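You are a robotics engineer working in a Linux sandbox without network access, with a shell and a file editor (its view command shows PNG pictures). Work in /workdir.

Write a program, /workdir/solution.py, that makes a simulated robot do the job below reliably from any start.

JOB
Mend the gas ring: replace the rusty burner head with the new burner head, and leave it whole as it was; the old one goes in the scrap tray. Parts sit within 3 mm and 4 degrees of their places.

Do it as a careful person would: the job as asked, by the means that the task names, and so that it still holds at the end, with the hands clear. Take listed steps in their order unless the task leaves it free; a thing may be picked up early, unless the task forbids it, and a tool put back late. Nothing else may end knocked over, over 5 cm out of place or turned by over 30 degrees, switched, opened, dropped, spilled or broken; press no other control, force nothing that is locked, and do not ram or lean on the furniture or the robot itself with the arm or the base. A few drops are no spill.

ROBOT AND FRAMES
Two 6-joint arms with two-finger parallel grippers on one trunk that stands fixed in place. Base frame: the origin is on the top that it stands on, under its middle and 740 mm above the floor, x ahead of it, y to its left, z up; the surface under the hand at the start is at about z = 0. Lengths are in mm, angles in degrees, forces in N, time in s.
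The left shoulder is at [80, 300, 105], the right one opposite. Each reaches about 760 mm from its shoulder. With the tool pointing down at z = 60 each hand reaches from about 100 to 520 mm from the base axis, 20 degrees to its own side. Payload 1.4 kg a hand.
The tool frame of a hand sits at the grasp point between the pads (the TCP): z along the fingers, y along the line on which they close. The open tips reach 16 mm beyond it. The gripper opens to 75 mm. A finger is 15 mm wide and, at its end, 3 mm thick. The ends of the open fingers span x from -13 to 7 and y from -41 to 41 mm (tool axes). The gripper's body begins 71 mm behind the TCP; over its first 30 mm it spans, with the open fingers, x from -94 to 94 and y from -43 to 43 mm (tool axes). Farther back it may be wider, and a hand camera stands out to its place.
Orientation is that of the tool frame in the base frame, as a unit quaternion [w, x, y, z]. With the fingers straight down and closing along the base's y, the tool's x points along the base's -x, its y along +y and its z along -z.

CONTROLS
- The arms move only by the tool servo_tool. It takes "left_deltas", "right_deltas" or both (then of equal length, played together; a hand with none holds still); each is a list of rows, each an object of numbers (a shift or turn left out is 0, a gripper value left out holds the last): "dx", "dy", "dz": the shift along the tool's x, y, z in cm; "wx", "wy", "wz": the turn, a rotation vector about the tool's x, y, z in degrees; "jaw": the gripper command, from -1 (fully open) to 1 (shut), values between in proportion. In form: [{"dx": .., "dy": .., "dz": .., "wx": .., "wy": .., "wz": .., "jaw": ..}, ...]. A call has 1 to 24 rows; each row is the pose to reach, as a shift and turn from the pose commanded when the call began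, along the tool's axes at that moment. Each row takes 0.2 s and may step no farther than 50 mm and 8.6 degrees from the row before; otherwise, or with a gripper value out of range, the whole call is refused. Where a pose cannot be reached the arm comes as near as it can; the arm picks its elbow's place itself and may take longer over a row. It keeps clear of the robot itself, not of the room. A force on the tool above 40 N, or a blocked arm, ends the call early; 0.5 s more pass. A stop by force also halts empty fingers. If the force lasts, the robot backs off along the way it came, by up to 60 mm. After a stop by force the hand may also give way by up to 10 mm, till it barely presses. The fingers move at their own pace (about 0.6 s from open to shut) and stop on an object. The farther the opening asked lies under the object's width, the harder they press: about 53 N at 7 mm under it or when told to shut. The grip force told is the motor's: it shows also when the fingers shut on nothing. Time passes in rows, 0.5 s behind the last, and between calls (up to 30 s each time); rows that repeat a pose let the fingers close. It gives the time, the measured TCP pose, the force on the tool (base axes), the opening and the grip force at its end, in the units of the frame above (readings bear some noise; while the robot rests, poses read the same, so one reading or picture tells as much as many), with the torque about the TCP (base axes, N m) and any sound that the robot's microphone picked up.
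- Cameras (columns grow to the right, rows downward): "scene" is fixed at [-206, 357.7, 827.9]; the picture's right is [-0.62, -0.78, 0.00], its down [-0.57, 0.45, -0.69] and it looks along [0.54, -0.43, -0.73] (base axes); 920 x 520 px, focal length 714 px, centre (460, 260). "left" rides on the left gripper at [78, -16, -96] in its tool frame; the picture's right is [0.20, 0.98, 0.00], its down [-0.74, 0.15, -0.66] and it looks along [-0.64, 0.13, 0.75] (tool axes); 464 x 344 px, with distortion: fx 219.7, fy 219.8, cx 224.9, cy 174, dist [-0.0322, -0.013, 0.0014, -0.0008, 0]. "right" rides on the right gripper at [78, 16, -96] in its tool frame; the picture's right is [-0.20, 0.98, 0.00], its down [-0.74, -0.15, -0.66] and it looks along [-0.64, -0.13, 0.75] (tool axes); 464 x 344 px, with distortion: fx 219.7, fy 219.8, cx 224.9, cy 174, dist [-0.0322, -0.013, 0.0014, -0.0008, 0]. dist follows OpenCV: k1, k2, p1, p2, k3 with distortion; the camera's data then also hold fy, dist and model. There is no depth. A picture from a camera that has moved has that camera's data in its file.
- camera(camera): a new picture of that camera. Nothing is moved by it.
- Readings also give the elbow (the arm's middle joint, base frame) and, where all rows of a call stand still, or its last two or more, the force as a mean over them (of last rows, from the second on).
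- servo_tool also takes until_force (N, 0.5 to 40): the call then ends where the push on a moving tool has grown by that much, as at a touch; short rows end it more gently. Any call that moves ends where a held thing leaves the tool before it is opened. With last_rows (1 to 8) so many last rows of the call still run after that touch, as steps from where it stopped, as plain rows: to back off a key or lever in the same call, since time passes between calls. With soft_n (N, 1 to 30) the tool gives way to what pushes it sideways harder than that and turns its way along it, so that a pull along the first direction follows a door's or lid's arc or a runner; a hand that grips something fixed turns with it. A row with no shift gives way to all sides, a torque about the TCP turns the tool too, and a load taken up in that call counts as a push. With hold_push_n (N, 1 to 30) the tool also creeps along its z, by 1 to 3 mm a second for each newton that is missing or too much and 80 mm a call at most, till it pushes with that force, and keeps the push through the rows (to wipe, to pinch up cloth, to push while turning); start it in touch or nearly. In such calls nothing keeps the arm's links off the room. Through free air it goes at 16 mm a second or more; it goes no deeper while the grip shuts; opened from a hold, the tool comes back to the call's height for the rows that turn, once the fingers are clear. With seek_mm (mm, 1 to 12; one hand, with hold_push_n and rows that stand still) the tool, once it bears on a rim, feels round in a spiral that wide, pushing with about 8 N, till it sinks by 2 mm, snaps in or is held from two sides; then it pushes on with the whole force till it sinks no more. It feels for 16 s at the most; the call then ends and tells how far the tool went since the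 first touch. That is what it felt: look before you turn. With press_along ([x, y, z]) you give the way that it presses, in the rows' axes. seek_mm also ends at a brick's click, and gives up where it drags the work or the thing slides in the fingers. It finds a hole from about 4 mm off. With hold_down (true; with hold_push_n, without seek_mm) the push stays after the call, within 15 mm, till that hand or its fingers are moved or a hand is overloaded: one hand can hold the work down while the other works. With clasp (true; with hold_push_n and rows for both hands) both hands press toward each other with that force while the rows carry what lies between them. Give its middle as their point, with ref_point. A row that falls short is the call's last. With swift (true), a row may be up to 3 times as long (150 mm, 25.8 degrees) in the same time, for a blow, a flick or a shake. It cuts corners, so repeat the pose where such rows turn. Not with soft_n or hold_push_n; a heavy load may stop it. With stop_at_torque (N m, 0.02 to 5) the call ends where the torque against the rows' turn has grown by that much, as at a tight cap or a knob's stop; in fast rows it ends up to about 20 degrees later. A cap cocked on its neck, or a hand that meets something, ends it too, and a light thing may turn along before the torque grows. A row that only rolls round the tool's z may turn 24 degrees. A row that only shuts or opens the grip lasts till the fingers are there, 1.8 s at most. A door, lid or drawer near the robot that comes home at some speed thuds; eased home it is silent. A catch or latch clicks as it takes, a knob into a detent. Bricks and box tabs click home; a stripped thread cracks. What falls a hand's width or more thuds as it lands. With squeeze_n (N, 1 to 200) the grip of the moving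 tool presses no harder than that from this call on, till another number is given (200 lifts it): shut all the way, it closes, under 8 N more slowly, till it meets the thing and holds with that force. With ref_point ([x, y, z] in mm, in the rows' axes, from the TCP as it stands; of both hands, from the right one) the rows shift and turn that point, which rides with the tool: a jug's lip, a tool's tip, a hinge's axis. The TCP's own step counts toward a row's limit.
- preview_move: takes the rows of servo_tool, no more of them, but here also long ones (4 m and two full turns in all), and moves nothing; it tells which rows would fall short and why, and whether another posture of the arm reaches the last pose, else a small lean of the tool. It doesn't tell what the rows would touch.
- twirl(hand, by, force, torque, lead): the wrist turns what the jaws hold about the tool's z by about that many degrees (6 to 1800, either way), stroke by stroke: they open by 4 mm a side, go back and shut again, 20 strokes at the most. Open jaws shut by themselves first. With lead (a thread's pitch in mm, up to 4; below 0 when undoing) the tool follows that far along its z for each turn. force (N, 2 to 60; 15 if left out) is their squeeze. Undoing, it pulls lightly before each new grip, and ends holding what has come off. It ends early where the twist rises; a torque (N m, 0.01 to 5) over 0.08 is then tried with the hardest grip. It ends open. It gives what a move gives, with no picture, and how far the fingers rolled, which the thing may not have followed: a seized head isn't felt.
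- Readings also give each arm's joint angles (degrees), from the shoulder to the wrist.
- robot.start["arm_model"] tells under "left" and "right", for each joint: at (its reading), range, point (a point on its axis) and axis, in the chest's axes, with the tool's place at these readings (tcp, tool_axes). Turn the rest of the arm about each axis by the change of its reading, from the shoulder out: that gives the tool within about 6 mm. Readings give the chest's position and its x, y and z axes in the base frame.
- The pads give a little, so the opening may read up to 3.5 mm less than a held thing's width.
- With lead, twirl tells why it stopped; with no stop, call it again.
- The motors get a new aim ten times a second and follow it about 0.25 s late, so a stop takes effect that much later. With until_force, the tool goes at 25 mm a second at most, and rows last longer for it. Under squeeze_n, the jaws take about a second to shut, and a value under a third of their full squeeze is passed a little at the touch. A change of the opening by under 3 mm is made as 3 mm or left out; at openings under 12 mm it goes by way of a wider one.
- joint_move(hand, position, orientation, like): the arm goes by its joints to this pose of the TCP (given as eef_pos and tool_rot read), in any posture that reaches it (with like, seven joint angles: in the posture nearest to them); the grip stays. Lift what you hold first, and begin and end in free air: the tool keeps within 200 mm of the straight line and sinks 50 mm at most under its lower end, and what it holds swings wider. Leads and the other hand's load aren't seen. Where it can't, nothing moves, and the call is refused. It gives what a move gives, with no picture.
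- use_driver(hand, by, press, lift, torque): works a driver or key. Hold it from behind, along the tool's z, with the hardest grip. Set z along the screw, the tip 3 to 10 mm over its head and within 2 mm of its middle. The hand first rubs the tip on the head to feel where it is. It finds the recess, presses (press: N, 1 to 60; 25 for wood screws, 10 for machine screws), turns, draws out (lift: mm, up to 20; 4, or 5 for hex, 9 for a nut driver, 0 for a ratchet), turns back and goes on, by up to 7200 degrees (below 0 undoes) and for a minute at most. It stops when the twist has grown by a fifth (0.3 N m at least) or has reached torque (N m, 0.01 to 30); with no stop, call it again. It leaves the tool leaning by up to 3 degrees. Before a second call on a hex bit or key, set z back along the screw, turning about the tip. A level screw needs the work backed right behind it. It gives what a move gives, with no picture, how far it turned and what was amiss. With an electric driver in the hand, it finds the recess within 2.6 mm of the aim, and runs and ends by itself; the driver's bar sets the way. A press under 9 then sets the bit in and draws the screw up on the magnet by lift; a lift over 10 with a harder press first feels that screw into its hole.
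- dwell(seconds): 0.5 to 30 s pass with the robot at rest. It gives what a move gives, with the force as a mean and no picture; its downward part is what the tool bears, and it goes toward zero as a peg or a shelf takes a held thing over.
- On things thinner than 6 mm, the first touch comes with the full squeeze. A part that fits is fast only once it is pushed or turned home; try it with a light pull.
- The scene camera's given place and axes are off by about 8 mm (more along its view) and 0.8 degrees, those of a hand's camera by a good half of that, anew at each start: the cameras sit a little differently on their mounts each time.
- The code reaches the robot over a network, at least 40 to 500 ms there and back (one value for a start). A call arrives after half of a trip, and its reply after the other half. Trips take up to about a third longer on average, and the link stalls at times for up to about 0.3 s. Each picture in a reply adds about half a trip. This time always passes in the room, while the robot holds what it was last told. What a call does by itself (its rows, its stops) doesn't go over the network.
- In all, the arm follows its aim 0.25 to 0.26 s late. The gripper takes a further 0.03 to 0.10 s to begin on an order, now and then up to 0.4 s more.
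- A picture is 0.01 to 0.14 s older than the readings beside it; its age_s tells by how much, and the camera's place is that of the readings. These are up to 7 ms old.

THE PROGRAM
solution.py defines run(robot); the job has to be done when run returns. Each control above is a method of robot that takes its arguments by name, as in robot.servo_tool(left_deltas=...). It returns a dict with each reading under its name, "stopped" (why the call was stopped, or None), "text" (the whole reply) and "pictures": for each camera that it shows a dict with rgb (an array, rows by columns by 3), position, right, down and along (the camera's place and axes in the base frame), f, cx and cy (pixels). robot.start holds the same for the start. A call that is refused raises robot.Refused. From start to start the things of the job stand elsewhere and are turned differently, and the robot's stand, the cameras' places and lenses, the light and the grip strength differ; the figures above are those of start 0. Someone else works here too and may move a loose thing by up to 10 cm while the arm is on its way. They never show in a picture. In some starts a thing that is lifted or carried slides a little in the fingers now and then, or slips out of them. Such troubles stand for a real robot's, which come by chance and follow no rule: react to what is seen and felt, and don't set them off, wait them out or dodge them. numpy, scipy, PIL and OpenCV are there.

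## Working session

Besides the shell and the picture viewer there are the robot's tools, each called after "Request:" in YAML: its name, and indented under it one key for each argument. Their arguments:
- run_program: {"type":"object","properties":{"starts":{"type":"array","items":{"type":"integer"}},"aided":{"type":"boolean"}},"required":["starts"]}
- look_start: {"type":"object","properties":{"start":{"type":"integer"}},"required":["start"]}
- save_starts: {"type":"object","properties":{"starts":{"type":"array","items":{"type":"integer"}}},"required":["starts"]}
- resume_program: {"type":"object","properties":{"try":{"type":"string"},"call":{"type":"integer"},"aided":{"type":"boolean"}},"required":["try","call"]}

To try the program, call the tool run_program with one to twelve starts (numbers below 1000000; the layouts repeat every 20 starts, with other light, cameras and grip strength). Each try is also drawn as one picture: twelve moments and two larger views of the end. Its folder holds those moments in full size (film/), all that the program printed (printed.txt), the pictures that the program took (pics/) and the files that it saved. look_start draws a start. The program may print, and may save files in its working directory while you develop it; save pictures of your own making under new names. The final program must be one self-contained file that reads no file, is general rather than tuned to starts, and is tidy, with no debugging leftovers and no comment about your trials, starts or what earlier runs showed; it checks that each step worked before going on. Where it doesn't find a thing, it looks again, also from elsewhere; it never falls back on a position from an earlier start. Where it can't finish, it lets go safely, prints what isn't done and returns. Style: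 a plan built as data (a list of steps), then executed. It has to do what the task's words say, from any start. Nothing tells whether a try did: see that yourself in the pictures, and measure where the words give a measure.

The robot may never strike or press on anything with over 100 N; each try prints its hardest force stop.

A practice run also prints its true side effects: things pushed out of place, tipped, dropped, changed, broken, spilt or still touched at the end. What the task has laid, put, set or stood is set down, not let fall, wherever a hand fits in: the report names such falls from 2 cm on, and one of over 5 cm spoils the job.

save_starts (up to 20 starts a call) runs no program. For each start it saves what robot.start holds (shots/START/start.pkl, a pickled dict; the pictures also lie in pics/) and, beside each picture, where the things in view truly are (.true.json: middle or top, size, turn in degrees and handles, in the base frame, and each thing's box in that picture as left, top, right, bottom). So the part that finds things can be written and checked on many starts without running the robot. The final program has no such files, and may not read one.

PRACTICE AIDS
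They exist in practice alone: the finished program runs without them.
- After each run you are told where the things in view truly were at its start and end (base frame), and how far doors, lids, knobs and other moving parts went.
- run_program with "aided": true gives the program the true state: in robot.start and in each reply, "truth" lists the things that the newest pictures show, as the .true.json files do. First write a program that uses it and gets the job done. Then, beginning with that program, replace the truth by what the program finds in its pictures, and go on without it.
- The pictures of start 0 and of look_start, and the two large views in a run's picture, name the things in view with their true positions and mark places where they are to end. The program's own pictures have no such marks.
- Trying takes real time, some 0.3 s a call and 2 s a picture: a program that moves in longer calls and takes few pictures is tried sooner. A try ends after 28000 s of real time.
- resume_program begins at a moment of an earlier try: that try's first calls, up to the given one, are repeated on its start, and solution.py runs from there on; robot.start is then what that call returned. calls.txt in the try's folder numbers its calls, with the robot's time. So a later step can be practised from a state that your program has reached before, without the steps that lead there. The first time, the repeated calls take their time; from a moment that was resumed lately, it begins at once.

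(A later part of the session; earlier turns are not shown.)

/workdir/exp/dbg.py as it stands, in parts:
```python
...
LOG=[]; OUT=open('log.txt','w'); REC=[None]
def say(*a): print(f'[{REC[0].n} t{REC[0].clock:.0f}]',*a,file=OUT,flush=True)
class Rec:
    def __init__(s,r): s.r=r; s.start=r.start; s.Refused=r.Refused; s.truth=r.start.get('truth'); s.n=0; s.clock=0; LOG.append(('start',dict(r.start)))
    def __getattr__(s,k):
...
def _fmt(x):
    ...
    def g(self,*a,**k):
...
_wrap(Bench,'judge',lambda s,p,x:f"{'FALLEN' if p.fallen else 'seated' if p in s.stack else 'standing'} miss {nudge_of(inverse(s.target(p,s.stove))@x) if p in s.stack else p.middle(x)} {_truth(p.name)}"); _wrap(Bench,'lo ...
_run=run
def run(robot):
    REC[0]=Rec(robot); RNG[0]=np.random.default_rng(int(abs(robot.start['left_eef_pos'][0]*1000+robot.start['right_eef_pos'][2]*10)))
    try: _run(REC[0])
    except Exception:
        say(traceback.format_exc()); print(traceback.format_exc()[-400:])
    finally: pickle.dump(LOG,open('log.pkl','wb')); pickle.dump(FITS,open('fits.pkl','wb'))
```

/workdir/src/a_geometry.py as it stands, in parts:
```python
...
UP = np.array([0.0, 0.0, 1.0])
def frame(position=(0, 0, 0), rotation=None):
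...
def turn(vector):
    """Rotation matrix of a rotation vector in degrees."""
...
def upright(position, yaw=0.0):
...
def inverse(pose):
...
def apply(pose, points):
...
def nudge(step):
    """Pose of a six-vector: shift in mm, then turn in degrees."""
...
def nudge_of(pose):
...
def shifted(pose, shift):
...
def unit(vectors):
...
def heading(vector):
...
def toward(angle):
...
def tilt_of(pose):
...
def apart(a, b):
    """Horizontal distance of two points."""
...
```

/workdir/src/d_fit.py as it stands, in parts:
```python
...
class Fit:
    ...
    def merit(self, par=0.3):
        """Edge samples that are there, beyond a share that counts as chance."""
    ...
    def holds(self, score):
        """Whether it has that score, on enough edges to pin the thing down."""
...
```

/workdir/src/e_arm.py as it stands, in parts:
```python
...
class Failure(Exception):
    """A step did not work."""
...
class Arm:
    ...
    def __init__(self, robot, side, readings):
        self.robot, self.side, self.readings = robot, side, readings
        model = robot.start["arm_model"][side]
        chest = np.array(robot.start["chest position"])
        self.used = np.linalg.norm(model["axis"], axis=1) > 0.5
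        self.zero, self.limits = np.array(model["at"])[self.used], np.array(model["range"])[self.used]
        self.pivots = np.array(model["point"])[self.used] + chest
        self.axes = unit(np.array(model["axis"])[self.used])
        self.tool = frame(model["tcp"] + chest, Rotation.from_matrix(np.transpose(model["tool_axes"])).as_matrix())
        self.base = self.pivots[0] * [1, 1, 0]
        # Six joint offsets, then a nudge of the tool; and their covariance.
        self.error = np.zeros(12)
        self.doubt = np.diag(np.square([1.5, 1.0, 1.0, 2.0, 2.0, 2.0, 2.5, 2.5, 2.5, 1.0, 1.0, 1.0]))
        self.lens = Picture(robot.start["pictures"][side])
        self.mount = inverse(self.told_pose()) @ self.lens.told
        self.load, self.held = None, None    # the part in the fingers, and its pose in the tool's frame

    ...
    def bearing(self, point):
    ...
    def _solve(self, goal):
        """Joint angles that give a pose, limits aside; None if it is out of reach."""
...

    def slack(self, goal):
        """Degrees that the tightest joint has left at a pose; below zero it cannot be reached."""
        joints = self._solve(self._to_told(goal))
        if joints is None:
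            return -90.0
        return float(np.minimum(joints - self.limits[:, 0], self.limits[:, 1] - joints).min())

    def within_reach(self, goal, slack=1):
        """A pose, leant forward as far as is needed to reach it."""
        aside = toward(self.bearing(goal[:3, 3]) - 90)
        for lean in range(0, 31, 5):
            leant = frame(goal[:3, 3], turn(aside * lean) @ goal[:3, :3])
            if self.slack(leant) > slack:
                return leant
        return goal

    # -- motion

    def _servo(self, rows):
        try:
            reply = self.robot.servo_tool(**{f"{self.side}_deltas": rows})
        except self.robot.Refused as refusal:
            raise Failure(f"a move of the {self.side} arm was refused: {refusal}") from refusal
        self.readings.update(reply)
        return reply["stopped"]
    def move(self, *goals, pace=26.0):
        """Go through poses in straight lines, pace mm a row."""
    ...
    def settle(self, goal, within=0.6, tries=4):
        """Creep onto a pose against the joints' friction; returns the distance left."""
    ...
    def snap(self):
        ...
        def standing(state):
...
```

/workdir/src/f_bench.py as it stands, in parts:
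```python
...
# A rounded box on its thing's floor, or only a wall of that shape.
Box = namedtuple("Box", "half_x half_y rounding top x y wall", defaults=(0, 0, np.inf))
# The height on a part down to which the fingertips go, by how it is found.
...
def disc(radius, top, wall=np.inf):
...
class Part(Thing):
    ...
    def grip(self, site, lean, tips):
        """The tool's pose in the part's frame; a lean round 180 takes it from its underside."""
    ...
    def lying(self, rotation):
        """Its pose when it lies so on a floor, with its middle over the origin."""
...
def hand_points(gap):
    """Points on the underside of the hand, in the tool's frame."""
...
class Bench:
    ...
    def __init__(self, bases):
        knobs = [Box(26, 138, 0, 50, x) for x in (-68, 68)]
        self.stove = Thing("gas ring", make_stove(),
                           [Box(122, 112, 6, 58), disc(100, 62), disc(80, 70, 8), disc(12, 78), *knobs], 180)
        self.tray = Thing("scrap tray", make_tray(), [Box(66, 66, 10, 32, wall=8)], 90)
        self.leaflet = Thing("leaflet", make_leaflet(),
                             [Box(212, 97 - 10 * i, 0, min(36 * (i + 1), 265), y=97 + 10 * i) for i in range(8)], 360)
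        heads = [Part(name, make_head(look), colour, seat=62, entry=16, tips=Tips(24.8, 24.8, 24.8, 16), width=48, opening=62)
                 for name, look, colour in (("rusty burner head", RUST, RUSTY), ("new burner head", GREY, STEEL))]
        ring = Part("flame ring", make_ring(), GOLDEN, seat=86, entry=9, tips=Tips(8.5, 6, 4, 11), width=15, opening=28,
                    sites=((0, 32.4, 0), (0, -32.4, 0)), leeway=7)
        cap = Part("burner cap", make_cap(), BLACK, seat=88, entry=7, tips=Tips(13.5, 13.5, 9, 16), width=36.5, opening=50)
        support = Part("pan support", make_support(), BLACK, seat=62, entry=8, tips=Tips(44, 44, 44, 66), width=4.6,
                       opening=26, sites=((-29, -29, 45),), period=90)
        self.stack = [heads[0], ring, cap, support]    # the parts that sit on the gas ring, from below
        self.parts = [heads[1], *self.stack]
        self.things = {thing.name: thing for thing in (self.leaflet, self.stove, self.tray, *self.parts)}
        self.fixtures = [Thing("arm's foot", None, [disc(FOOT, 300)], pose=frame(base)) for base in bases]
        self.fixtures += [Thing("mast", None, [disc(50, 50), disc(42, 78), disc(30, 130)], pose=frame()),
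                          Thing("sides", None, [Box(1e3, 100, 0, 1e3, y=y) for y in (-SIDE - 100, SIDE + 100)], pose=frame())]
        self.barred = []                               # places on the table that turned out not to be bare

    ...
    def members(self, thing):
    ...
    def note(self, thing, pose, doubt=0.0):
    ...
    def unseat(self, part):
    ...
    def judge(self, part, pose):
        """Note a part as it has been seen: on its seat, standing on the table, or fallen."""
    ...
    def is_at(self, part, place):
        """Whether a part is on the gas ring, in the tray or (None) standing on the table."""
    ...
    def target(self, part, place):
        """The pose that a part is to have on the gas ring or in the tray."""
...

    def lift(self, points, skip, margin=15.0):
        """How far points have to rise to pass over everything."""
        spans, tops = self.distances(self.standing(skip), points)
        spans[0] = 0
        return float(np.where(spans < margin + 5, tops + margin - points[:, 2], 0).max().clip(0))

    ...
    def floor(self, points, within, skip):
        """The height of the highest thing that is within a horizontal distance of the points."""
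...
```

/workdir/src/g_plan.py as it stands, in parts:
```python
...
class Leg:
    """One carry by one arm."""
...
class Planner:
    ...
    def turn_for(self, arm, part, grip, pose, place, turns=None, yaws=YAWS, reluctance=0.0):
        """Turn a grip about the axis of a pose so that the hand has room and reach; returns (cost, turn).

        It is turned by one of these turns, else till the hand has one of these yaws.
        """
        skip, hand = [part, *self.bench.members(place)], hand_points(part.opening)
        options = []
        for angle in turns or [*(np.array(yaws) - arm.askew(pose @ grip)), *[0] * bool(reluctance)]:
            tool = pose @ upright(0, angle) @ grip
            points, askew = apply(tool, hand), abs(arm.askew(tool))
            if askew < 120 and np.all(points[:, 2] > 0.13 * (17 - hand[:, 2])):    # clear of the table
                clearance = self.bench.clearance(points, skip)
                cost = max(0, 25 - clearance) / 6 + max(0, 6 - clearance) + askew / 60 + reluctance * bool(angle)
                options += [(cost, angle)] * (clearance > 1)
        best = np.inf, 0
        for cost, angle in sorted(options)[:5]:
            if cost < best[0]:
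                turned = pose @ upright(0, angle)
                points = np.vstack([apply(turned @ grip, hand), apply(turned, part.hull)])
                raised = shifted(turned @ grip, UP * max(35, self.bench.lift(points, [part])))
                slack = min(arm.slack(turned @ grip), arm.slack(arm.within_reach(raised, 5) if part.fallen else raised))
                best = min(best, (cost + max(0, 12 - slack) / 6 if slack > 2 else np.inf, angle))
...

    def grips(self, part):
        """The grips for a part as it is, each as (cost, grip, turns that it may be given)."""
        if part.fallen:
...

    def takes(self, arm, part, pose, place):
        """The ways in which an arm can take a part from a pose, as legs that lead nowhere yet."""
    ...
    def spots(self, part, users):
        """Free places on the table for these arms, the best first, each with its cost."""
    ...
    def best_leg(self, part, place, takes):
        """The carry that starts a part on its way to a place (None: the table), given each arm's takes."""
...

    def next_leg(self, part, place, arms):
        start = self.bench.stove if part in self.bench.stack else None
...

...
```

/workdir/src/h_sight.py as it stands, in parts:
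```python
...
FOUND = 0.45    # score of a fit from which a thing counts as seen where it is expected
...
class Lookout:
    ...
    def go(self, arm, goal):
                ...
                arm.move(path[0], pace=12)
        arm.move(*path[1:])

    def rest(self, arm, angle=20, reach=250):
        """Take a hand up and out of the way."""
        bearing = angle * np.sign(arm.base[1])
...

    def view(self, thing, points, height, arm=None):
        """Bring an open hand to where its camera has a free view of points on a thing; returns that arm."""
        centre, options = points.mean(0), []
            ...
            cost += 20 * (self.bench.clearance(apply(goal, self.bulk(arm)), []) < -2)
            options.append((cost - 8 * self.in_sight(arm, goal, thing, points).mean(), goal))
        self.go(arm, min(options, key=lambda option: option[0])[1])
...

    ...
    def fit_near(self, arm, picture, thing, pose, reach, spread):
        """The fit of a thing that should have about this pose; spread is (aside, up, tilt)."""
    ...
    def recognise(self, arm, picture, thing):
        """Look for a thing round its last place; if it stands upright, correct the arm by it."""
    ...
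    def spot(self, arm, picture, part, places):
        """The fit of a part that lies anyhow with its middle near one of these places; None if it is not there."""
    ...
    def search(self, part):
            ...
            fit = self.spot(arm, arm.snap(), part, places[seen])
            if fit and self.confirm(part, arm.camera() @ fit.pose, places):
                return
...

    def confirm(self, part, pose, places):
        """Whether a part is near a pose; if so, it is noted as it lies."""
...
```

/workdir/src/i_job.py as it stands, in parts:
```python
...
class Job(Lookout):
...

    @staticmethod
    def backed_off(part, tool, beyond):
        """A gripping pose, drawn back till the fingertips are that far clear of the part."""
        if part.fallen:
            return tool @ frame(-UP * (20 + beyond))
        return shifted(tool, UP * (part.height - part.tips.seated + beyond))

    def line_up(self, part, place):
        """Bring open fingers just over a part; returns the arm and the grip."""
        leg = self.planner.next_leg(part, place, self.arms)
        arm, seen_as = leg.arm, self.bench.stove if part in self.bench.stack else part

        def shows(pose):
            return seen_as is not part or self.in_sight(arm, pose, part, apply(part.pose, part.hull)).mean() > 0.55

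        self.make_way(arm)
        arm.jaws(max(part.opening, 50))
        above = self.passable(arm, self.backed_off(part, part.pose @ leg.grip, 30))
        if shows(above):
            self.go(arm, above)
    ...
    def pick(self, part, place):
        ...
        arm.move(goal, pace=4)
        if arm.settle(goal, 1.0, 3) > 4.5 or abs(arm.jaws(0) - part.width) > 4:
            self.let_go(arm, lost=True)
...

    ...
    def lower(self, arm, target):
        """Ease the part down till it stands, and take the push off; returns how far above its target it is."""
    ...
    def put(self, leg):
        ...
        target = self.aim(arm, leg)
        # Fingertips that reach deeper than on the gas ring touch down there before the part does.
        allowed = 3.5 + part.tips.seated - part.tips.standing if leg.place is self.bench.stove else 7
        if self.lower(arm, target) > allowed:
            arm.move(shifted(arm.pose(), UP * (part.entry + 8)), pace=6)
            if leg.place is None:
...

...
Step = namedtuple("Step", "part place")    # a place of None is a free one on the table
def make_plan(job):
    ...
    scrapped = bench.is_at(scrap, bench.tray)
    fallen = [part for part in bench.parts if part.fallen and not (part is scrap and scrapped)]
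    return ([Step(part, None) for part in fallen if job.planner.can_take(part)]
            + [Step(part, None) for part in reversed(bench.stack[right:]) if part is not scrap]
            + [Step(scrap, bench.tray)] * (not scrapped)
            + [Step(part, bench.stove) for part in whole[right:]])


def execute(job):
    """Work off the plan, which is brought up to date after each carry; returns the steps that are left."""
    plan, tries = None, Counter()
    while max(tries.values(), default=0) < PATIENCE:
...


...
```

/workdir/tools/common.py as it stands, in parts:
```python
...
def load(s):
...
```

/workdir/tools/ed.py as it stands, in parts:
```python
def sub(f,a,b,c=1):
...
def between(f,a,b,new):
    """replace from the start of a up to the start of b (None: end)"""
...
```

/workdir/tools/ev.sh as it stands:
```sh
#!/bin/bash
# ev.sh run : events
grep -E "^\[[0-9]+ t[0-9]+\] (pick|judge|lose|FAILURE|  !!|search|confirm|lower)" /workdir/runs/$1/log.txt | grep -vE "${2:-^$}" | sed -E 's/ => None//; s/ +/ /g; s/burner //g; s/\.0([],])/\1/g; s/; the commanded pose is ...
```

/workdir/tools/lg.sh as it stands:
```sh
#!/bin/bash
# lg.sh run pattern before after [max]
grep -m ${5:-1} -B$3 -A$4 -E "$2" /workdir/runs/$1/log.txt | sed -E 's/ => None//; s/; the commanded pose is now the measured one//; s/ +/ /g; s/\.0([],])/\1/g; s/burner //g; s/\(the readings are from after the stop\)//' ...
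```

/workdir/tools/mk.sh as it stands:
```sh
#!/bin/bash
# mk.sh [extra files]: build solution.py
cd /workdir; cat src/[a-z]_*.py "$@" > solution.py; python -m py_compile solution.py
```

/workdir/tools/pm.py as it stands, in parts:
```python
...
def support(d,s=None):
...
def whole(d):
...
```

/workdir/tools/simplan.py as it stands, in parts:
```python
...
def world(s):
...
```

View /workdir/runs/014_start29/film.png

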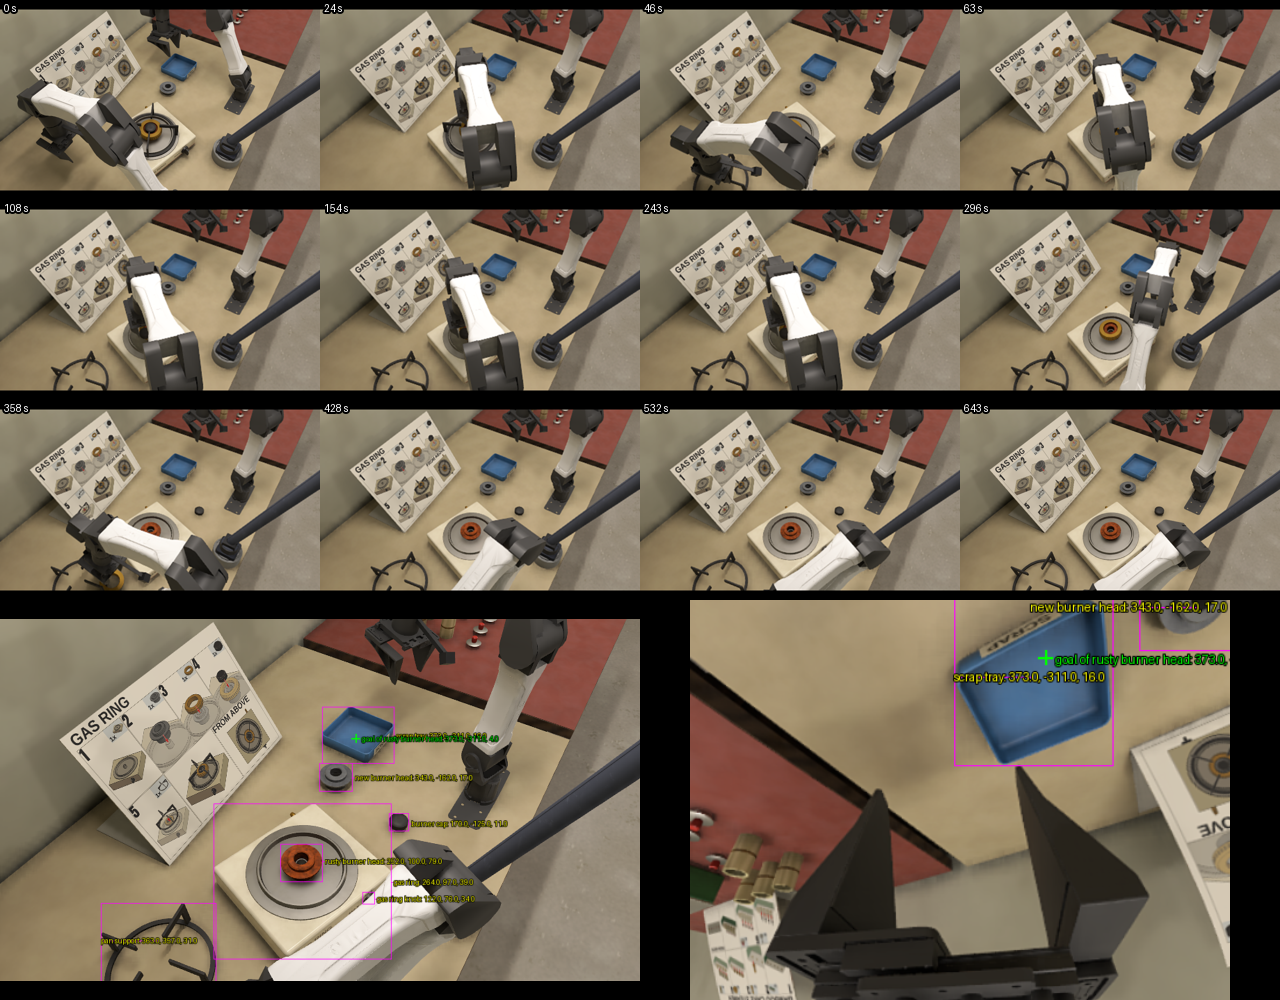

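```bash
cd /workdir && python - <<'E'
import sys; sys.path.insert(0,'tools')
from ed import *
# arm
sub('src/e_arm.py','''        self.pivots = np.array(model["point"])''','''        self.limits[1, 0] = max(self.limits[1, 0], -33)    # farther back, the elbow may meet the camera's mast
        self.pivots = np.array(model["point"])''')
between('src/e_arm.py','    def slack(self, goal):','    # -- motion','''    def slack(self, goal):
        """Degrees that the tightest joint has left at a pose; below zero it cannot be reached."""
        joints = self._solve(goal @ inverse(nudge(self.error[6:])))
        if joints is None:
            return -90.0
        return float(((joints - self.error[:6] - self.limits.T) * [[1], [-1]]).min())

    def within_reach(self, goal, slack=1):
        """A pose, leant forward or back as far as is needed to reach it."""
        aside = toward(self.bearing(goal[:3, 3]) - 90)
        for lean in (*range(0, 31, 5), *range(-5, -41, -5)):
            leant = frame(goal[:3, 3], turn(aside * lean) @ goal[:3, :3])
            if self.slack(leant) > slack:
                return leant
        return goal

''')
sub('src/h_sight.py','''        arm.move(*path[1:])
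''','''        arm.move(*path[1:])
        if np.abs(nudge_of(inverse(arm.pose()) @ path[-1]) / [30, 30, 30, 12, 12, 12]).max() > 1:
            raise Failure(f"the {arm.side} hand did not get where it was to go")
''')
# bench
sub('src/f_bench.py','''Box = namedtuple("Box", "half_x half_y rounding top x y wall", defaults=(0, 0, np.inf))''','''Box = namedtuple("Box", "half_x half_y rounding top x y wall yaw", defaults=(0, 0, np.inf, 0))''')
sub('src/f_bench.py','''        self.stack = [heads[0]''','''        support.boxes = [disc(91, 7, wall=12), Box(96, 4, 0, 62, yaw=45), Box(96, 4, 0, 62, yaw=-45)]
        self.stack = [heads[0]''')
between('src/f_bench.py','    @staticmethod\n    def distances','    def lift(','''    @staticmethod
    def distances(things, points, hollow=False):
        """For each box of these things: the horizontal distance of the points from it, and its top."""
        spans, tops, flat = [np.full(flat_shape := points.shape[:-1], 1e3)], [0.0], points[..., 0] + 1j * points[..., 1]
        for thing in things:
            for box in thing.boxes:
                local = (flat - complex(*thing.pose[:2, 3])) * complex(*toward(-heading(thing.pose[:3, 0]) - box.yaw)[:2])
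                x, y = abs(local.real - box.x) - box.half_x + box.rounding, abs(local.imag - box.y) - box.half_y + box.rounding
                span = np.hypot(x.clip(0), y.clip(0)) + np.maximum(x, y).clip(None, 0) - box.rounding
                spans.append((np.maximum(span, -span - box.wall) if hollow else span) - thing.doubt)
                tops.append(apply(thing.pose, thing.hull)[:, 2].max() if thing.fallen else thing.pose[2, 3] + box.top)
        return np.array(spans), np.reshape(tops, (-1, *[1] * len(flat_shape)))

    def clearance(self, points, skip):
        """How far a set of points, or each of several, is from the nearest thing."""
        spans, tops = self.distances(self.standing(skip) + self.fixtures, points, hollow=True)
        return np.maximum(spans, points[..., 2] - tops).min((0, -1))

''')
sub('src/f_bench.py','''        spans, tops, flat = [np.full(flat_shape := points.shape[:-1], 1e3)], [0.0], points[..., 0] + 1j * points[..., 1]
''','''        flat = points[..., 0] + 1j * points[..., 1]
        spans, tops = [np.full(flat.shape, 1e3)], [0.0]
''')
sub('src/f_bench.py','*[1] * len(flat_shape)','*[1] * flat.ndim')
# planner
between('src/g_plan.py','        skip, hand = [part,','    def grips(','''        hand = hand_points(part.opening)
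        angles = np.array(turns or [*(np.array(yaws) - arm.askew(pose @ grip)), *[0] * bool(reluctance)])
        points = apply(pose, apply(grip, hand) @ turn(np.outer(angles, UP)).transpose(0, 2, 1))
        over_table = np.all(points[..., 2] > 0.13 * (17 - hand[:, 2]), 1)
        angles, clearance = angles[over_table], self.bench.clearance(points[over_table], [part, *self.bench.members(place)])
        angles, clearance = angles[clearance > 1], clearance[clearance > 1]
        askew = np.abs([arm.askew(pose @ upright(0, angle) @ grip) for angle in angles])
        costs = (25 - clearance).clip(0) / 6 + (6 - clearance).clip(0) + askew / 60 + reluctance * (angles != 0)
        best = np.inf, 0
        for cost, angle in sorted(zip(costs[askew < 120], angles[askew < 120]))[:5]:
            turned = pose @ upright(0, angle)
            if cost < best[0] and (slack := arm.slack(turned @ grip)) > 2:
                points = np.vstack([apply(turned @ grip, hand), apply(turned, part.hull)])
                raised = shifted(turned @ grip, UP * max(35, self.bench.lift(points, [part])))
                slack = min(slack, arm.slack(arm.within_reach(raised, 5) if part.fallen else raised))
                best = min(best, (cost + max(0, 12 - slack) / 6 if slack > 2 else np.inf, angle))
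        return best[0], upright(0, best[1])

''')
between('src/g_plan.py','    def next_leg(',None,'''    def all_takes(self, part, arms):
        return [self.takes(arm, part, part.pose, self.bench.stove if part in self.bench.stack else None) for arm in arms]

    def next_leg(self, part, place, arms):
        return self.best_leg(part, place, self.all_takes(part, arms))

    def onward(self, arm, place):
        """The carry for what an arm holds, as it holds it."""
        return self.best_leg(arm.load, place, [[Leg(0.0, arm, inverse(arm.held))]])

    def blocker(self, part):
        """The neighbour that has to make room first, if no hand can get at a part."""
        bench = self.bench
        if part in bench.stack or any(self.all_takes(part, self.arms)):
            return None
        gaps = {other: bench.distances([other], apply(part.pose, part.hull))[0].min() for other in bench.parts
                if other is not part and other not in bench.stack[:-1] and not bench.is_at(other, bench.tray)}
        return min((other for other in gaps if gaps[other] < 45), key=gaps.get, default=None)
''')
between('src/i_job.py','    fallen = [part for part in bench.parts if part.fallen','def execute','''    fallen = [part for part in bench.parts if part.fallen and not (part is scrap and scrapped)]
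    steps = ([Step(part, None) for part in sorted(fallen, key=lambda part: -part.middle(part.pose)[2])]
             + [Step(part, None) for part in reversed(bench.stack[right:]) if part is not scrap]
             + [Step(scrap, bench.tray)] * (not scrapped)
             + [Step(part, bench.stove) for part in whole[right:]])
    blocker = steps and job.planner.blocker(steps[0].part)
    return [Step(blocker, None), *steps] if blocker else steps


''')
sub('src/i_job.py','arm.settle(goal, 1.0, 3)','arm.settle(goal, 1.6, 3)')
between('src/i_job.py','        # Fingertips that reach deeper','            arm.move(shifted(arm.pose(), UP * (part.entry + 8))','''        if self.lower(arm, target) > (min(part.entry - 2, 8) if leg.place is self.bench.stove else 7):
''')
# sight
sub('src/h_sight.py','''    def view(self, thing, points, height, arm=None):
        """Bring an open hand to where its camera has a free view of points on a thing; returns that arm."""''','''    def view(self, thing, points, height, arm=None, unlike=None):
        """Bring an open hand to where its camera has a free view of points on a thing; returns that arm.

        unlike: the place of a camera whose view of them it is to differ from.
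        """''')
sub('src/h_sight.py','''            options.append((cost - 8''','''            if unlike is not None:
                cost += max(0, 5 - 8 * np.linalg.norm(unit(unlike - centre) - unit((goal @ arm.mount)[:3, 3] - centre)))
            options.append((cost - 8''')
sub('src/h_sight.py','''            if fit and self.confirm(part, arm.camera() @ fit.pose, places):''','''            if fit and self.confirm(part, arm.camera(), fit, places):''')
between('src/h_sight.py','    def confirm(',None,'''    def confirm(self, part, camera, fit, places):
        """Whether a part is where a camera seemed to see it; it is noted once two views agree on how it lies."""
        for _ in range(4):
            pose, stove = camera @ fit.pose, self.bench.stove
            middle = part.middle(pose)
            arm = self.view(part, apply(pose, part.hull), 25 + part.radius, unlike=camera[:3, 3])
            picture = arm.snap()
            if apart(middle, stove.pose[:3, 3]) < 170:
                self.recognise(arm, picture, stove)
            camera = arm.camera()
            fit = self.spot(arm, picture, part, places[np.linalg.norm((places - middle)[:, :2], axis=1) < 45])
            guesses = [(self.bench.target(part, stove), 8, (4, 2, 2))] * (apart(middle, stove.pose[:3, 3]) < 25)
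            for guess in guesses + [(pose, 16, (10, 10, 3))] * bool(fit):
                same = self.fit_near(arm, picture, part, *guess)
                if same.holds(FOUND) and not (fit and 0.88 * fit.merit() > same.merit()):
                    self.bench.judge(part, camera @ same.pose)
                    return True
            if not fit:
                break
        return False
''')
# debug snapshots
sub('exp/dbg.py','''_run=run
''','''import copy
_mp=make_plan; RESUME=[None]
def snapshot(job):
    return dict(arms=[dict(error=a.error,doubt=a.doubt,mount=a.mount) for a in job.arms],stack=[p.name for p in job.bench.stack],
        things={n:{k:getattr(t,k) for k in('pose','doubt','fallen','lost','taken') if hasattr(t,k)} for n,t in job.bench.things.items()})
def restore(job,S):
    for a,d in zip(job.arms,S['arms']): a.__dict__.update(d)
    for n,d in S['things'].items(): job.bench.things[n].__dict__.update(d)
    job.bench.stack=[job.bench.things[n] for n in S['stack']]
SNAPS={}
def make_plan(job):
    SNAPS[REC[0].n]=copy.deepcopy(snapshot(job)); pickle.dump(SNAPS,open('snaps.pkl','wb')); p=_mp(job); say('plan',_fmt([tuple(x) for x in p[:2]]),len(p)); return p
_gb=Job.get_bearings
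Job.get_bearings=lambda s: restore(s,RESUME[0]['snap']) if RESUME[0] else _gb(s)
_run=run
''')
sub('exp/dbg.py','''    REC[0]=Rec(robot);''','''    if RESUME[0]:
        class _R:
            start={**RESUME[0]['start'],**robot.start,'arm_model':RESUME[0]['start']['arm_model'],'pictures':RESUME[0]['start']['pictures']}
            def __getattr__(s,k): return getattr(_robot,k)
        _robot,robot=robot,_R()
    REC[0]=Rec(robot);''')
sub('exp/dbg.py',"s.n=0; s.clock=0; LOG.append(('start',dict(r.start)))","s.n=RESUME[0]['n'] if RESUME[0] else 0; s.clock=0; LOG.extend([('start',dict(r.start))]+[('x',{})]*s.n)")
E
cat > tools/mkres.py <<'E'
# mkres.py run n : writes exp/res.py, which restores the program's state at call n of that run
import pickle,sys,zlib,base64,numpy as np
run,n=sys.argv[1],int(sys.argv[2]); S=pickle.load(open(f'/workdir/runs/{run}/snaps.pkl','rb')); L=pickle.load(open(f'/workdir/runs/{run}/log.pkl','rb'))
st={k:v for k,v in L[0][1].items() if k!='truth'}; st['pictures']={k:v for k,v in st['pictures'].items() if k!='scene'}
for p in st['pictures'].values(): p['rgb']=np.zeros_like(p['rgb'])
for _,r in L[1:n+1]: st.update({k:v for k,v in r.items() if k not in('pictures','truth','_args')})
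open('/workdir/exp/res.py','w').write(f"import zlib,base64\nRESUME[0]=pickle.loads(zlib.decompress(base64.b64decode({base64.b64encode(zlib.compress(pickle.dumps(dict(n=n,snap=S[n],start=st))))!r})))\n")
E
export OMP_NUM_THREADS=1 OPENBLAS_NUM_THREADS=1; time python tools/simplan.py 0 4; tail -3 runs/014_start29/calls.txt | cut -c1-200
```

```text
 0 |pan L8 2.1 -13/-3 (340,431) |bur L8 1.7 0/-0 (484,335) |fla L8 3.6 -4/-23 (520,443) |rus L8 1.9 0/-0 (292,-37) |rus R8 0.3 20/0 |new L8 0.0 0/0 |fla L8 0.6 -23/-4 |bur L8 0.0 -0/0 |pan L8 0.3 -3/-13 2s
 1 |pan L8 2.2 26/-5 (364,371) |bur L16 3.4 0/20 (448,251) |fla L8 3.5 -5/-7 (208,467) |rus R16 0.7 0/0 |new R16 0.7 -0/0 |fla L8 0.7 -8/-6 |bur L16 1.3 20/0 |pan L8 0.9 -5/26 1s
 2 |pan L8 1.9 -23/-4 (364,383) |bur L8 3.0 0/-40 (220,455) |fla L8 5.2 2/42 (544,419) |rus R24 2.4 0/-1 |new R24 2.4 0/-0 |fla L8 1.6 43/3 |bur L8 0.9 -40/0 |pan L8 0.7 -4/-23 2s
 3 |pan L8 1.9 -29/-5 (376,323) |bur L8 2.0 0/-20 (280,455) |fla L8 3.3 -2/-2 (496,455) |rus R16 1.3 -0/40 |new R16 0.7 -0/-0 |fla L8 0.1 -2/-2 |bur L8 0.3 -20/0 |pan L8 0.8 -5/-29 1s
321 641.5 s servo_tool
322 642.3 s servo_tool
323 643.1 s servo_tool
real	0m3.887s
user	0m6.730s
sys	0m0.150s
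```

```bash
cd /workdir && export OMP_NUM_THREADS=1 OPENBLAS_NUM_THREADS=1 && cat > tools/simflip.py <<'E'
from simplan import *
STEPS=[('pan support',None),('burner cap',None),('flame ring',None),('rusty burner head','t'),('new burner head','s'),('flame ring','s'),('burner cap','s'),('pan support','s')]
def one(arg):
    s,stop=arg; b,arms=world(s); pl=Planner(b,arms); g=np.random.default_rng(s*10+stop); t0=time.time()
    for i,(name,place) in enumerate(STEPS[:stop+1]):
        p=b.things[name]; place={'t':b.tray,'s':b.stove}.get(place)
        for k in range(3):
            leg=pl.next_leg(p,place,arms); b.unseat(p)
            if i==stop: break
            p.pose=None; b.note(p,leg.target); p.taken=leg.grip
            if leg.place is b.stove: b.stack.append(p)
            if leg.place is place: break
    for t in b.things.values(): t.doubt=0
    while True:
        c=p.pose[:3,3]+g.random()*(leg.target[:3,3]-p.pose[:3,3])+g.normal(0,25,3)
        f=b.floor(c[None],p.radius-2,[p])[0]
        if f in(0,58,62) and b.floor(c[None],-5,[p])[0]>f-5 and b.distances(b.fixtures,c[None])[0].min()>p.radius: break
    p.pose=shifted(p.lying(turn([TILT,0,0])),[*c[:2],f]); p.fallen=True; p.lost=False; p.taken=None
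    out=f'{s:2d} {p.name[-4:]}{stop} ({c[0]:.0f},{c[1]:.0f},{f:.0f})'
    for k in range(7):
        q=pl.blocker(p) or p
        try: leg=pl.next_leg(q,None,arms)
        except Failure as e: return out+' FAIL'
        tl=tilt_of(leg.target); m=q.middle(leg.target)
        out+=f' |{"" if q is p else q.name[:3]}{leg.arm.side[0].upper()} {leg.cost:.0f} t{tl:.0f} l{180-tilt_of(q.pose@leg.grip):.0f}/{180-tilt_of(leg.target@leg.grip):.0f} ({m[0]:.0f},{m[1]:.0f})'
        b.unseat(q); q.pose=leg.target
        if q is p and (tl<20 or tl<88 and 'ring' in p.name): return out+f' {time.time()-t0:.0f}s'
    return out+' LOOP'
TILT=float(sys.argv[4]) if len(sys.argv)>4 else 180
if __name__=='__main__':
    lo,hi=map(int,sys.argv[1:3]); stops=eval(sys.argv[3])
    for r in Pool(2).imap(one,[(s,stops[s%len(stops)]) for s in range(lo,hi)]): print(r,flush=True)
E
time python tools/simflip.py 0 12 '(1,2,6,5)'
```

```text
 0  cap1 (435,327,0) |L 26 t180 l10/10 (544,359) |L 19 t100 l40/40 (544,359) |L 17 t90 l31/40 (556,395) |L 9 t15 l36/45 (556,395) 6s
 1 ring2 (323,185,62) |R 21 t90 l40/50 (256,-421) |R 5 t0 l50/40 (256,-421) 9s
 2  cap6 (205,315,0) |L 22 t100 l40/40 (184,-109) |R 8 t15 l40/45 (316,-133) 4s
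 3 ring5 (521,416,0) |L 21 t90 l40/50 (484,467) |L 19 t90 l61/50 (484,467) |L 19 t90 l61/50 (556,407) |L 10 t15 l75/35 (556,443) 14s
 4  cap1 (426,398,0) |L 21 t100 l40/40 (292,-37) |L 12 t15 l40/45 (256,-49) 3s
 5 ring2 (269,-237,0) |R 17 t90 l40/50 (220,-145) |R 7 t0 l50/40 (220,-145) 9s
 6  cap6 (267,243,58) |R 22 t100 l40/40 (232,-121) |R 8 t15 l40/45 (376,-421) 5s
 7 ring5 (237,405,0) |L 19 t90 l40/50 (208,-133) |R 9 t15 l54/35 (304,-421) 8s
 8  cap1 (343,-203,0) |R 16 t100 l40/40 (304,-289) |R 12 t15 l40/45 (316,-373) 2s
 9 ring2 (433,232,0) |L 24 t100 l30/50 (184,-133) |L 12 t15 l55/45 (184,-133) 6s
10  cap6 (238,367,0) |L 21 t100 l40/40 (172,-121) |R 10 t15 l40/45 (160,-109) 5s
11 ring5 (401,-145,0) |R 15 t90 l40/50 (256,-205) |R 6 t0 l50/40 (256,-205) 8s
real	0m43.738s
user	1m18.810s
sys	0m0.126s
```

```bash
cd /workdir && cat > exp/flip.py <<'E'
_mp2=make_plan; PH=[0,0]; _S=SETTINGS
def make_plan(job):
    global SETTINGS
    b=job.bench
    if PH[0]==0 and len(b.stack)>1: return _mp2(job)
    PH[0]=max(PH[0],1); PH[1]+=1
    if PH[0]==1:
        for p in (b.things['flame ring'],b.things['burner cap']):
            if tilt_of(p.pose)<150 and PH[1]<8:
                SETTINGS=((180,0),(165,3),(-165,3),(100,9),(-100,9),(90,10),(-90,10),(80,12),(-80,12)); p.fallen=True; p.taken=None; _mp2(job); return [Step(p,None)]
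        SETTINGS=_S; PH[0]=2; say('FLIPPED')
    return _mp2(job) if any(p.fallen for p in b.parts) else []
E
tools/mk.sh exp/dbg.py exp/flip.py && echo ok
```

```text
ok
```

Request:
run_program:
  starts: [28,38]
  aided: true

```text
start 28: the program ran to its end; ended at 125 s after 56 calls; force stops 0; side effects: none; picture: runs/015_start28/film.png
truly, at the start (base frame, mm): gas ring middle [264.0, 9.0, 39.0], turned -47.0 degrees; new burner head middle [470.0, -277.0, 17.0], turned -75.0 degrees; flame ring middle [255.0, 1.0, 94.0], turned -47.0 degrees; burner cap middle [255.0, 1.0, 99.0], turned -47.0 degrees; pan support middle [255.0, 1.0, 93.0], turned -47.0 degrees; rusty burner head middle [255.0, 1.0, 79.0], turned -47.0 degrees; scrap tray top [520.0, -412.0, 4.0], turned -88.0 degrees; scrap tray middle [520.0, -412.0, 16.0], turned -88.0 degrees; gas ring knob middle [209.0, -123.0, 34.0], turned to 0.0 degrees (shut 0.0, open 90.0); leaflet middle [589.0, 74.0, 133.0], turned -84.0 degrees
truly, at the end (base frame, mm): gas ring middle [264.0, 9.0, 39.0], turned -47.0 degrees; new burner head middle [470.0, -277.0, 17.0], turned -75.0 degrees; flame ring middle [255.0, 1.0, 94.0], turned -47.0 degrees; pan support middle [289.0, -417.0, 31.0], turned -136.0 degrees; rusty burner head middle [255.0, 1.0, 79.0], turned -47.0 degrees; scrap tray top [520.0, -412.0, 4.0], turned -88.0 degrees; scrap tray middle [520.0, -412.0, 16.0], turned -88.0 degrees; gas ring knob middle [209.0, -123.0, 34.0], turned to 0.0 degrees (shut 0.0, open 90.0); leaflet middle [589.0, 74.0, 133.0], turned -84.0 degrees
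truly, parts that move: gas ring knob turns from 0 (shut) to 90 (open) degrees: 0 at the start, 0 to 0 on the way, 0 at the end
Trouble: the right arm was stopped: stopped in row 7 (right hand): the held thing left the tool; the commanded pose is now the measured one.
Trouble: no hand has the room and reach to move the burner cap.
Trouble: no hand has the room and reach to move the burner cap.
Trouble: no hand has the room and reach to move the burner cap.
Trouble: no hand has the room and reach to move the burner cap.
Trouble: no hand has the room and reach to move the burner cap.
Not done: the burner cap is still to go to the table.
Not done: the flame ring is still to go to the table.
Not done: the rusty burner head is still to go to the scrap tray.
Not done: the new burner head is still to go to the gas ring.
Not done: the flame ring is still to go to the gas ring.
Not done: the burner cap is still to go to the gas ring.
Not done: the pan support is still to go to the gas ring.

start 38: the program ran to its end; ended at 654 s after 436 calls; force stops 0; side effects: none; picture: runs/015_start38/film.png
truly, at the start (base frame, mm): gas ring middle [247.0, 17.0, 39.0], turned -110.0 degrees; new burner head middle [279.0, -221.0, 17.0], turned -133.0 degrees; flame ring middle [236.0, 21.0, 94.0], turned -110.0 degrees; burner cap middle [236.0, 21.0, 99.0], turned -110.0 degrees; pan support middle [236.0, 21.0, 93.0], turned -110.0 degrees; rusty burner head middle [236.0, 21.0, 79.0], turned -110.0 degrees; scrap tray top [481.0, -292.0, 4.0], turned -116.0 degrees; scrap tray middle [481.0, -292.0, 16.0], turned -116.0 degrees; leaflet middle [612.0, 151.0, 133.0], turned -95.0 degrees; gas ring knob middle [104.0, 6.0, 34.0], turned to 0.0 degrees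 (shut 0.0, open 90.0)
truly, at the end (base frame, mm): 
truly, parts that move: gas ring knob turns from 0 (shut) to 90 (open) degrees: 0 at the start, 0 to 0 on the way, 0 at the end
Trouble: the right arm was stopped: stopped in row 4 (right hand): the held thing left the tool; the commanded pose is now the measured one.
Trouble: the right hand did not get where it was to go.
Trouble: the right arm was stopped: stopped in row 10 (right hand): the held thing left the tool; the commanded pose is now the measured one.
Not done: the burner cap is still to go to the table.
Not done: the flame ring is still to go to the table.
Not done: the rusty burner head is still to go to the scrap tray.
Not done: the new burner head is still to go to the gas ring.
Not done: the flame ring is still to go to the gas ring.
Not done: the burner cap is still to go to the gas ring.
Not done: the pan support is still to go to the gas ring.
```

```bash
cd /workdir && tools/ev.sh 015_start28 "lower" | tail -14 | head -10; echo; grep -E "\] (onward|judge|FAILURE|FLIPPED|lose)" runs/015_start38/log.txt | sed -E 's/ => None//; s/ +/ /g; s/burner //g; s/\.0([],])/\1/g; s/miss \[[^]]*\]//; s/onward (left|right) None =>//' | cut -c1-150 | tail -n +5
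```

```text
[15 t39] pick pan support None => right 
[28 t61] judge pan support [ 279.1 -422.2 -3.2] yaw129.5 tilt1.3 standing miss [ 279.8 -422.1 27.7] truth [289, -417, 31] yaw -136.0 tilt 0 z [0, 62]
[41 t82] pick cap None => right 
[43 t86] !! servo_tool stopped in row 7 (right hand): the held thing left the tool {}
[43 t86] FAILURE in go the right arm was stopped: stopped in row 7 (right hand): the held thing left the tool
[43 t86] lose cap [ 286.7 -100.3 92.1] yaw110.7 tilt0.5 
[51 t103] judge cap [ 242.6 -117.1 79.8] yaw0.0 tilt179.2 FALLEN miss [ 242.6 -116.9 68.8] truth [250, -117, 71] yaw 105.0 tilt 180 z [60, 82]
[51 t103] confirm cap [ 186.8 -169.2 263.5] yaw119.5 tilt127.1 Fit(0.87 n98 w48) => True 
[51 t103] search cap 
[54 t116] FAILURE in next_leg no hand has the room and reach to move the cap

[75 t118] FAILURE in pick the right arm was stopped: stopped in row 4 (right hand): the held thing left the tool; the commanded pose is now the measur
[75 t118] lose flame ring [244.6 14.6 104.3] yaw65.1 tilt0.4 
[82 t141] judge flame ring [234.8 21. 86.7] yaw69.9 tilt0.2 seated  truth [237, 21, 94] yaw -112.0 tilt 0 z [86, 101]
[95 t168]  Leg(1.8 right lean 8 -> [ 328. -409.] tilt 0) 
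[109 t188] judge flame ring [ 327.5 -408.8 -1.5] yaw65.2 tilt1.1 standing  truth [323, -403, 8] yaw 165.0 tilt 0 z [0, 15]
[125 t214]  Leg(15.9 right lean 29 -> [ 228.5 -439.5] tilt 80) 
[140 t234] judge flame ring [ 229.7 -434.3 44.5] yaw-36.2 tilt90.6 FALLEN  truth [232, -418, 39] yaw 154.0 tilt 90 z [-8, 86]
[145 t247] FAILURE in go the right hand did not get where it was to go
[161 t275]  Leg(2.0 right lean 139 -> [ 268.1 -421.3] tilt 178) 
[163 t284] FAILURE in go the right arm was stopped: stopped in row 10 (right hand): the held thing left the tool; the commanded pose is now the measur
[163 t284] lose flame ring [ 269.1 -419.5 56.9] yaw-46.2 tilt176.7 
[170 t301] judge flame ring [ 269.8 -420.8 13.3] yaw0.3 tilt179.4 FALLEN  
[184 t330]  Leg(16.5 left lean 42 -> [236.2 450.5] tilt 80) 
[196 t348] judge cap [235.7 448.9 23.6] yaw46.8 tilt87.9 FALLEN  
[213 t371]  Leg(5.3 left lean 130 -> [241.3 442.2] tilt 165) 
[226 t389] lose cap [241.3 442.2 22.7] yaw165.4 tilt165.0 
[231 t403] judge cap [244.7 444.7 20.4] yaw0.2 tilt177.9 FALLEN  
[231 t403] FLIPPED
[246 t431]  Leg(16.5 left lean 141 -> [226.9 458.6] tilt 100) 
[258 t447] judge cap [231.1 457.9 19.9] yaw60.9 tilt93.1 FALLEN  
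[273 t471]  Leg(13.0 left lean 130 -> [248.9 433.1] tilt 90) 
[286 t486] judge cap [248.1 433.4 19.7] yaw25.8 tilt89.6 FALLEN  
[299 t501]  Leg(12.9 left lean 130 -> [248.8 433.1] tilt 90) 
[313 t516] judge cap [248.7 433.5 19.4] yaw24.6 tilt89.6 FALLEN  
[330 t535]  Leg(13.0 left lean 130 -> [248.9 433.1] tilt 90) 
[344 t550] judge cap [250.3 434.1 19.4] yaw25.7 tilt89.4 FALLEN  
[359 t566]  Leg(13.1 left lean 130 -> [248.8 433.1] tilt 90) 
[374 t582] judge cap [249.3 432.8 19.2] yaw25.9 tilt89.6 FALLEN  
[391 t600]  Leg(13.1 left lean 130 -> [248.9 433.1] tilt 90) 
[405 t616] judge cap [247.7 433.2 19.5] yaw25.6 tilt89.5 FALLEN  
[419 t632]  Leg(12.8 left lean 130 -> [248.7 433.1] tilt 90) 
[434 t648] judge cap [249.9 433.7 19.3] yaw24.6 tilt89.5 FALLEN  
```

View /workdir/runs/015_start28/film.png

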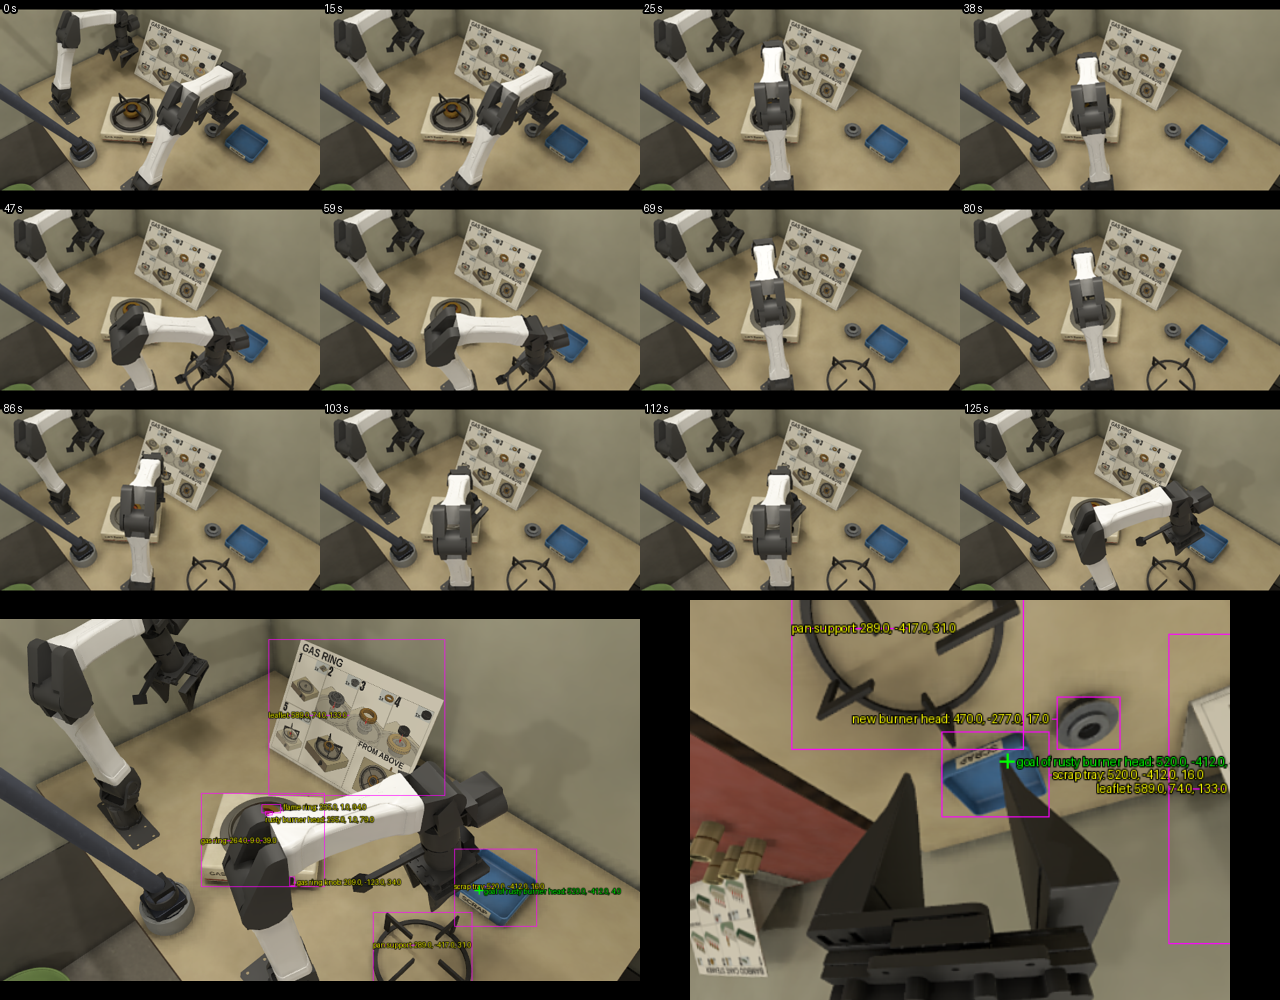

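```bash
cd /workdir && export OMP_NUM_THREADS=1 OPENBLAS_NUM_THREADS=1 && cat > tools/snap.py <<'E'
from eng import *
import time
np.set_printoptions(precision=1,suppress=True,linewidth=200)
class R: pass
def job_at(run,n):
    S=pickle.load(open(f'/workdir/runs/{run}/snaps.pkl','rb')); S=S[max(k for k in S if k<=n)]; L=pickle.load(open(f'/workdir/runs/{run}/log.pkl','rb'))
    r=R(); r.start=dict(L[0][1]); job=Job(r)
    for _,x in L[1:n+1]: job.readings.update(x)
    for a,d in zip(job.arms,S['arms']): a.__dict__.update(d)
    for k,d in S['things'].items(): job.bench.things[k].__dict__.update(d)
    job.bench.stack=[job.bench.things[k] for k in S['stack']]
    return job,L
def show(leg,p):
    m=p.middle(leg.target); return f'{leg.arm.side[0].upper()} {leg.cost:.1f} t{tilt_of(leg.target):.0f} l{180-tilt_of(p.pose@leg.grip):.0f}/{180-tilt_of(leg.target@leg.grip):.0f} ({m[0]:.0f},{m[1]:.0f})'
E
cat > /tmp/t.py <<'E'
import sys; sys.path.insert(0,'/workdir/tools')
from snap import *
job,L=job_at('015_start28',54); b=job.bench; p=b.things['burner cap']
print([(t.name,t.pose[:3,3],t.doubt) for t in b.standing()])
T=job.planner.all_takes(p,job.arms); print([len(x) for x in T])
for x in T: print([(round(l.cost,1),round(180-tilt_of(p.pose@l.grip))) for l in x[:6]])
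for arm in job.arms: print([(round(c,1),s[:2,3]) for c,s in islice(job.planner.spots(p,[arm]),6)])
g=p.grip((0,0,0),180,16); print(apply(p.pose@g,hand_points(50))[:,2].min())
E
python /tmp/t.py; W=230 tools/lg.sh 015_start38 "did not get where" 7 3
```

```text
[('leaflet', array([493.3,  73.8,   0. ]), 20), ('gas ring', array([255. ,   1.5,   0. ]), 0.0), ('scrap tray', array([ 510.3, -413.4,    0. ]), 20), ('new burner head', array([ 457.2, -278.4,    0. ]), 20), ('rusty burner head', array([255. ,   1.5,  62. ]), 0.0), ('flame ring', array([255. ,   1.5,  86. ]), 0.0), ('burner cap', array([ 238.1, -117.2,   76.5]), 0.0), ('pan support', array([ 279.1, -422.2,    0. ]), 0.0)]
[0, 0]
[]
[]
[(np.float64(2.0), array([316., 299.])), (np.float64(2.0), array([328., 335.])), (np.float64(2.1), array([340., 371.])), (np.float64(2.1), array([364., 395.])), (np.float64(2.2), array([328., 407.])), (np.float64(2.2), array([304., 359.]))]
[(np.float64(3.1), array([ 316., -229.])), (np.float64(3.6), array([ 340., -193.])), (np.float64(3.7), array([ 388., -157.])), (np.float64(3.9), array([ 280., -241.])), (np.float64(4.2), array([ 412., -133.])), (np.float64(4.5), array([ 328., -265.]))]
57.11089825139765
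[140 t234] put Leg(15.9 right lean 29 -> [ 228.5 -439.5] tilt 80) 
[140 t234] carry flame ring None 
[140 t234] plan flame ring,None,rusty head,scrap tray 6
[140 t234] next_leg flame ring None left,right => Leg(7.1 right lean 140 -> [ 268. -421.] tilt 180) 
[141 t240] jaws 50 => 49.40 at [ 225.5 -383.5 80. ] F[0.2, 0.1, 0.4] gap 49.4
[143 t245] !! servo_tool None {'right hand out of reach, approached as far as the arm can': 'row 16 (row 16: joint 4 at its end (1 is at the shoulder); short by 2.0 mm and 3.0 degrees)'}
[144 t246] !! servo_tool None {'right hand out of reach, approached as far as the arm can': 'row 2 (row 2: joint 4 at its end (1 is at the shoulder); short by 5.0 mm and 6.0 degrees)'}
[145 t247] FAILURE in go the right hand did not get where it was to go
[145 t247] plan flame ring,None,rusty head,scrap tray 6
[145 t247] next_leg flame ring None left,right => Leg(7.1 right lean 140 -> [ 268. -421.] tilt 180) 
[146 t252] jaws 50 => 49.40 at [ 212.8 -411.3 115.1] F[-1.1, 0.7, 0.8] gap 49.4
```

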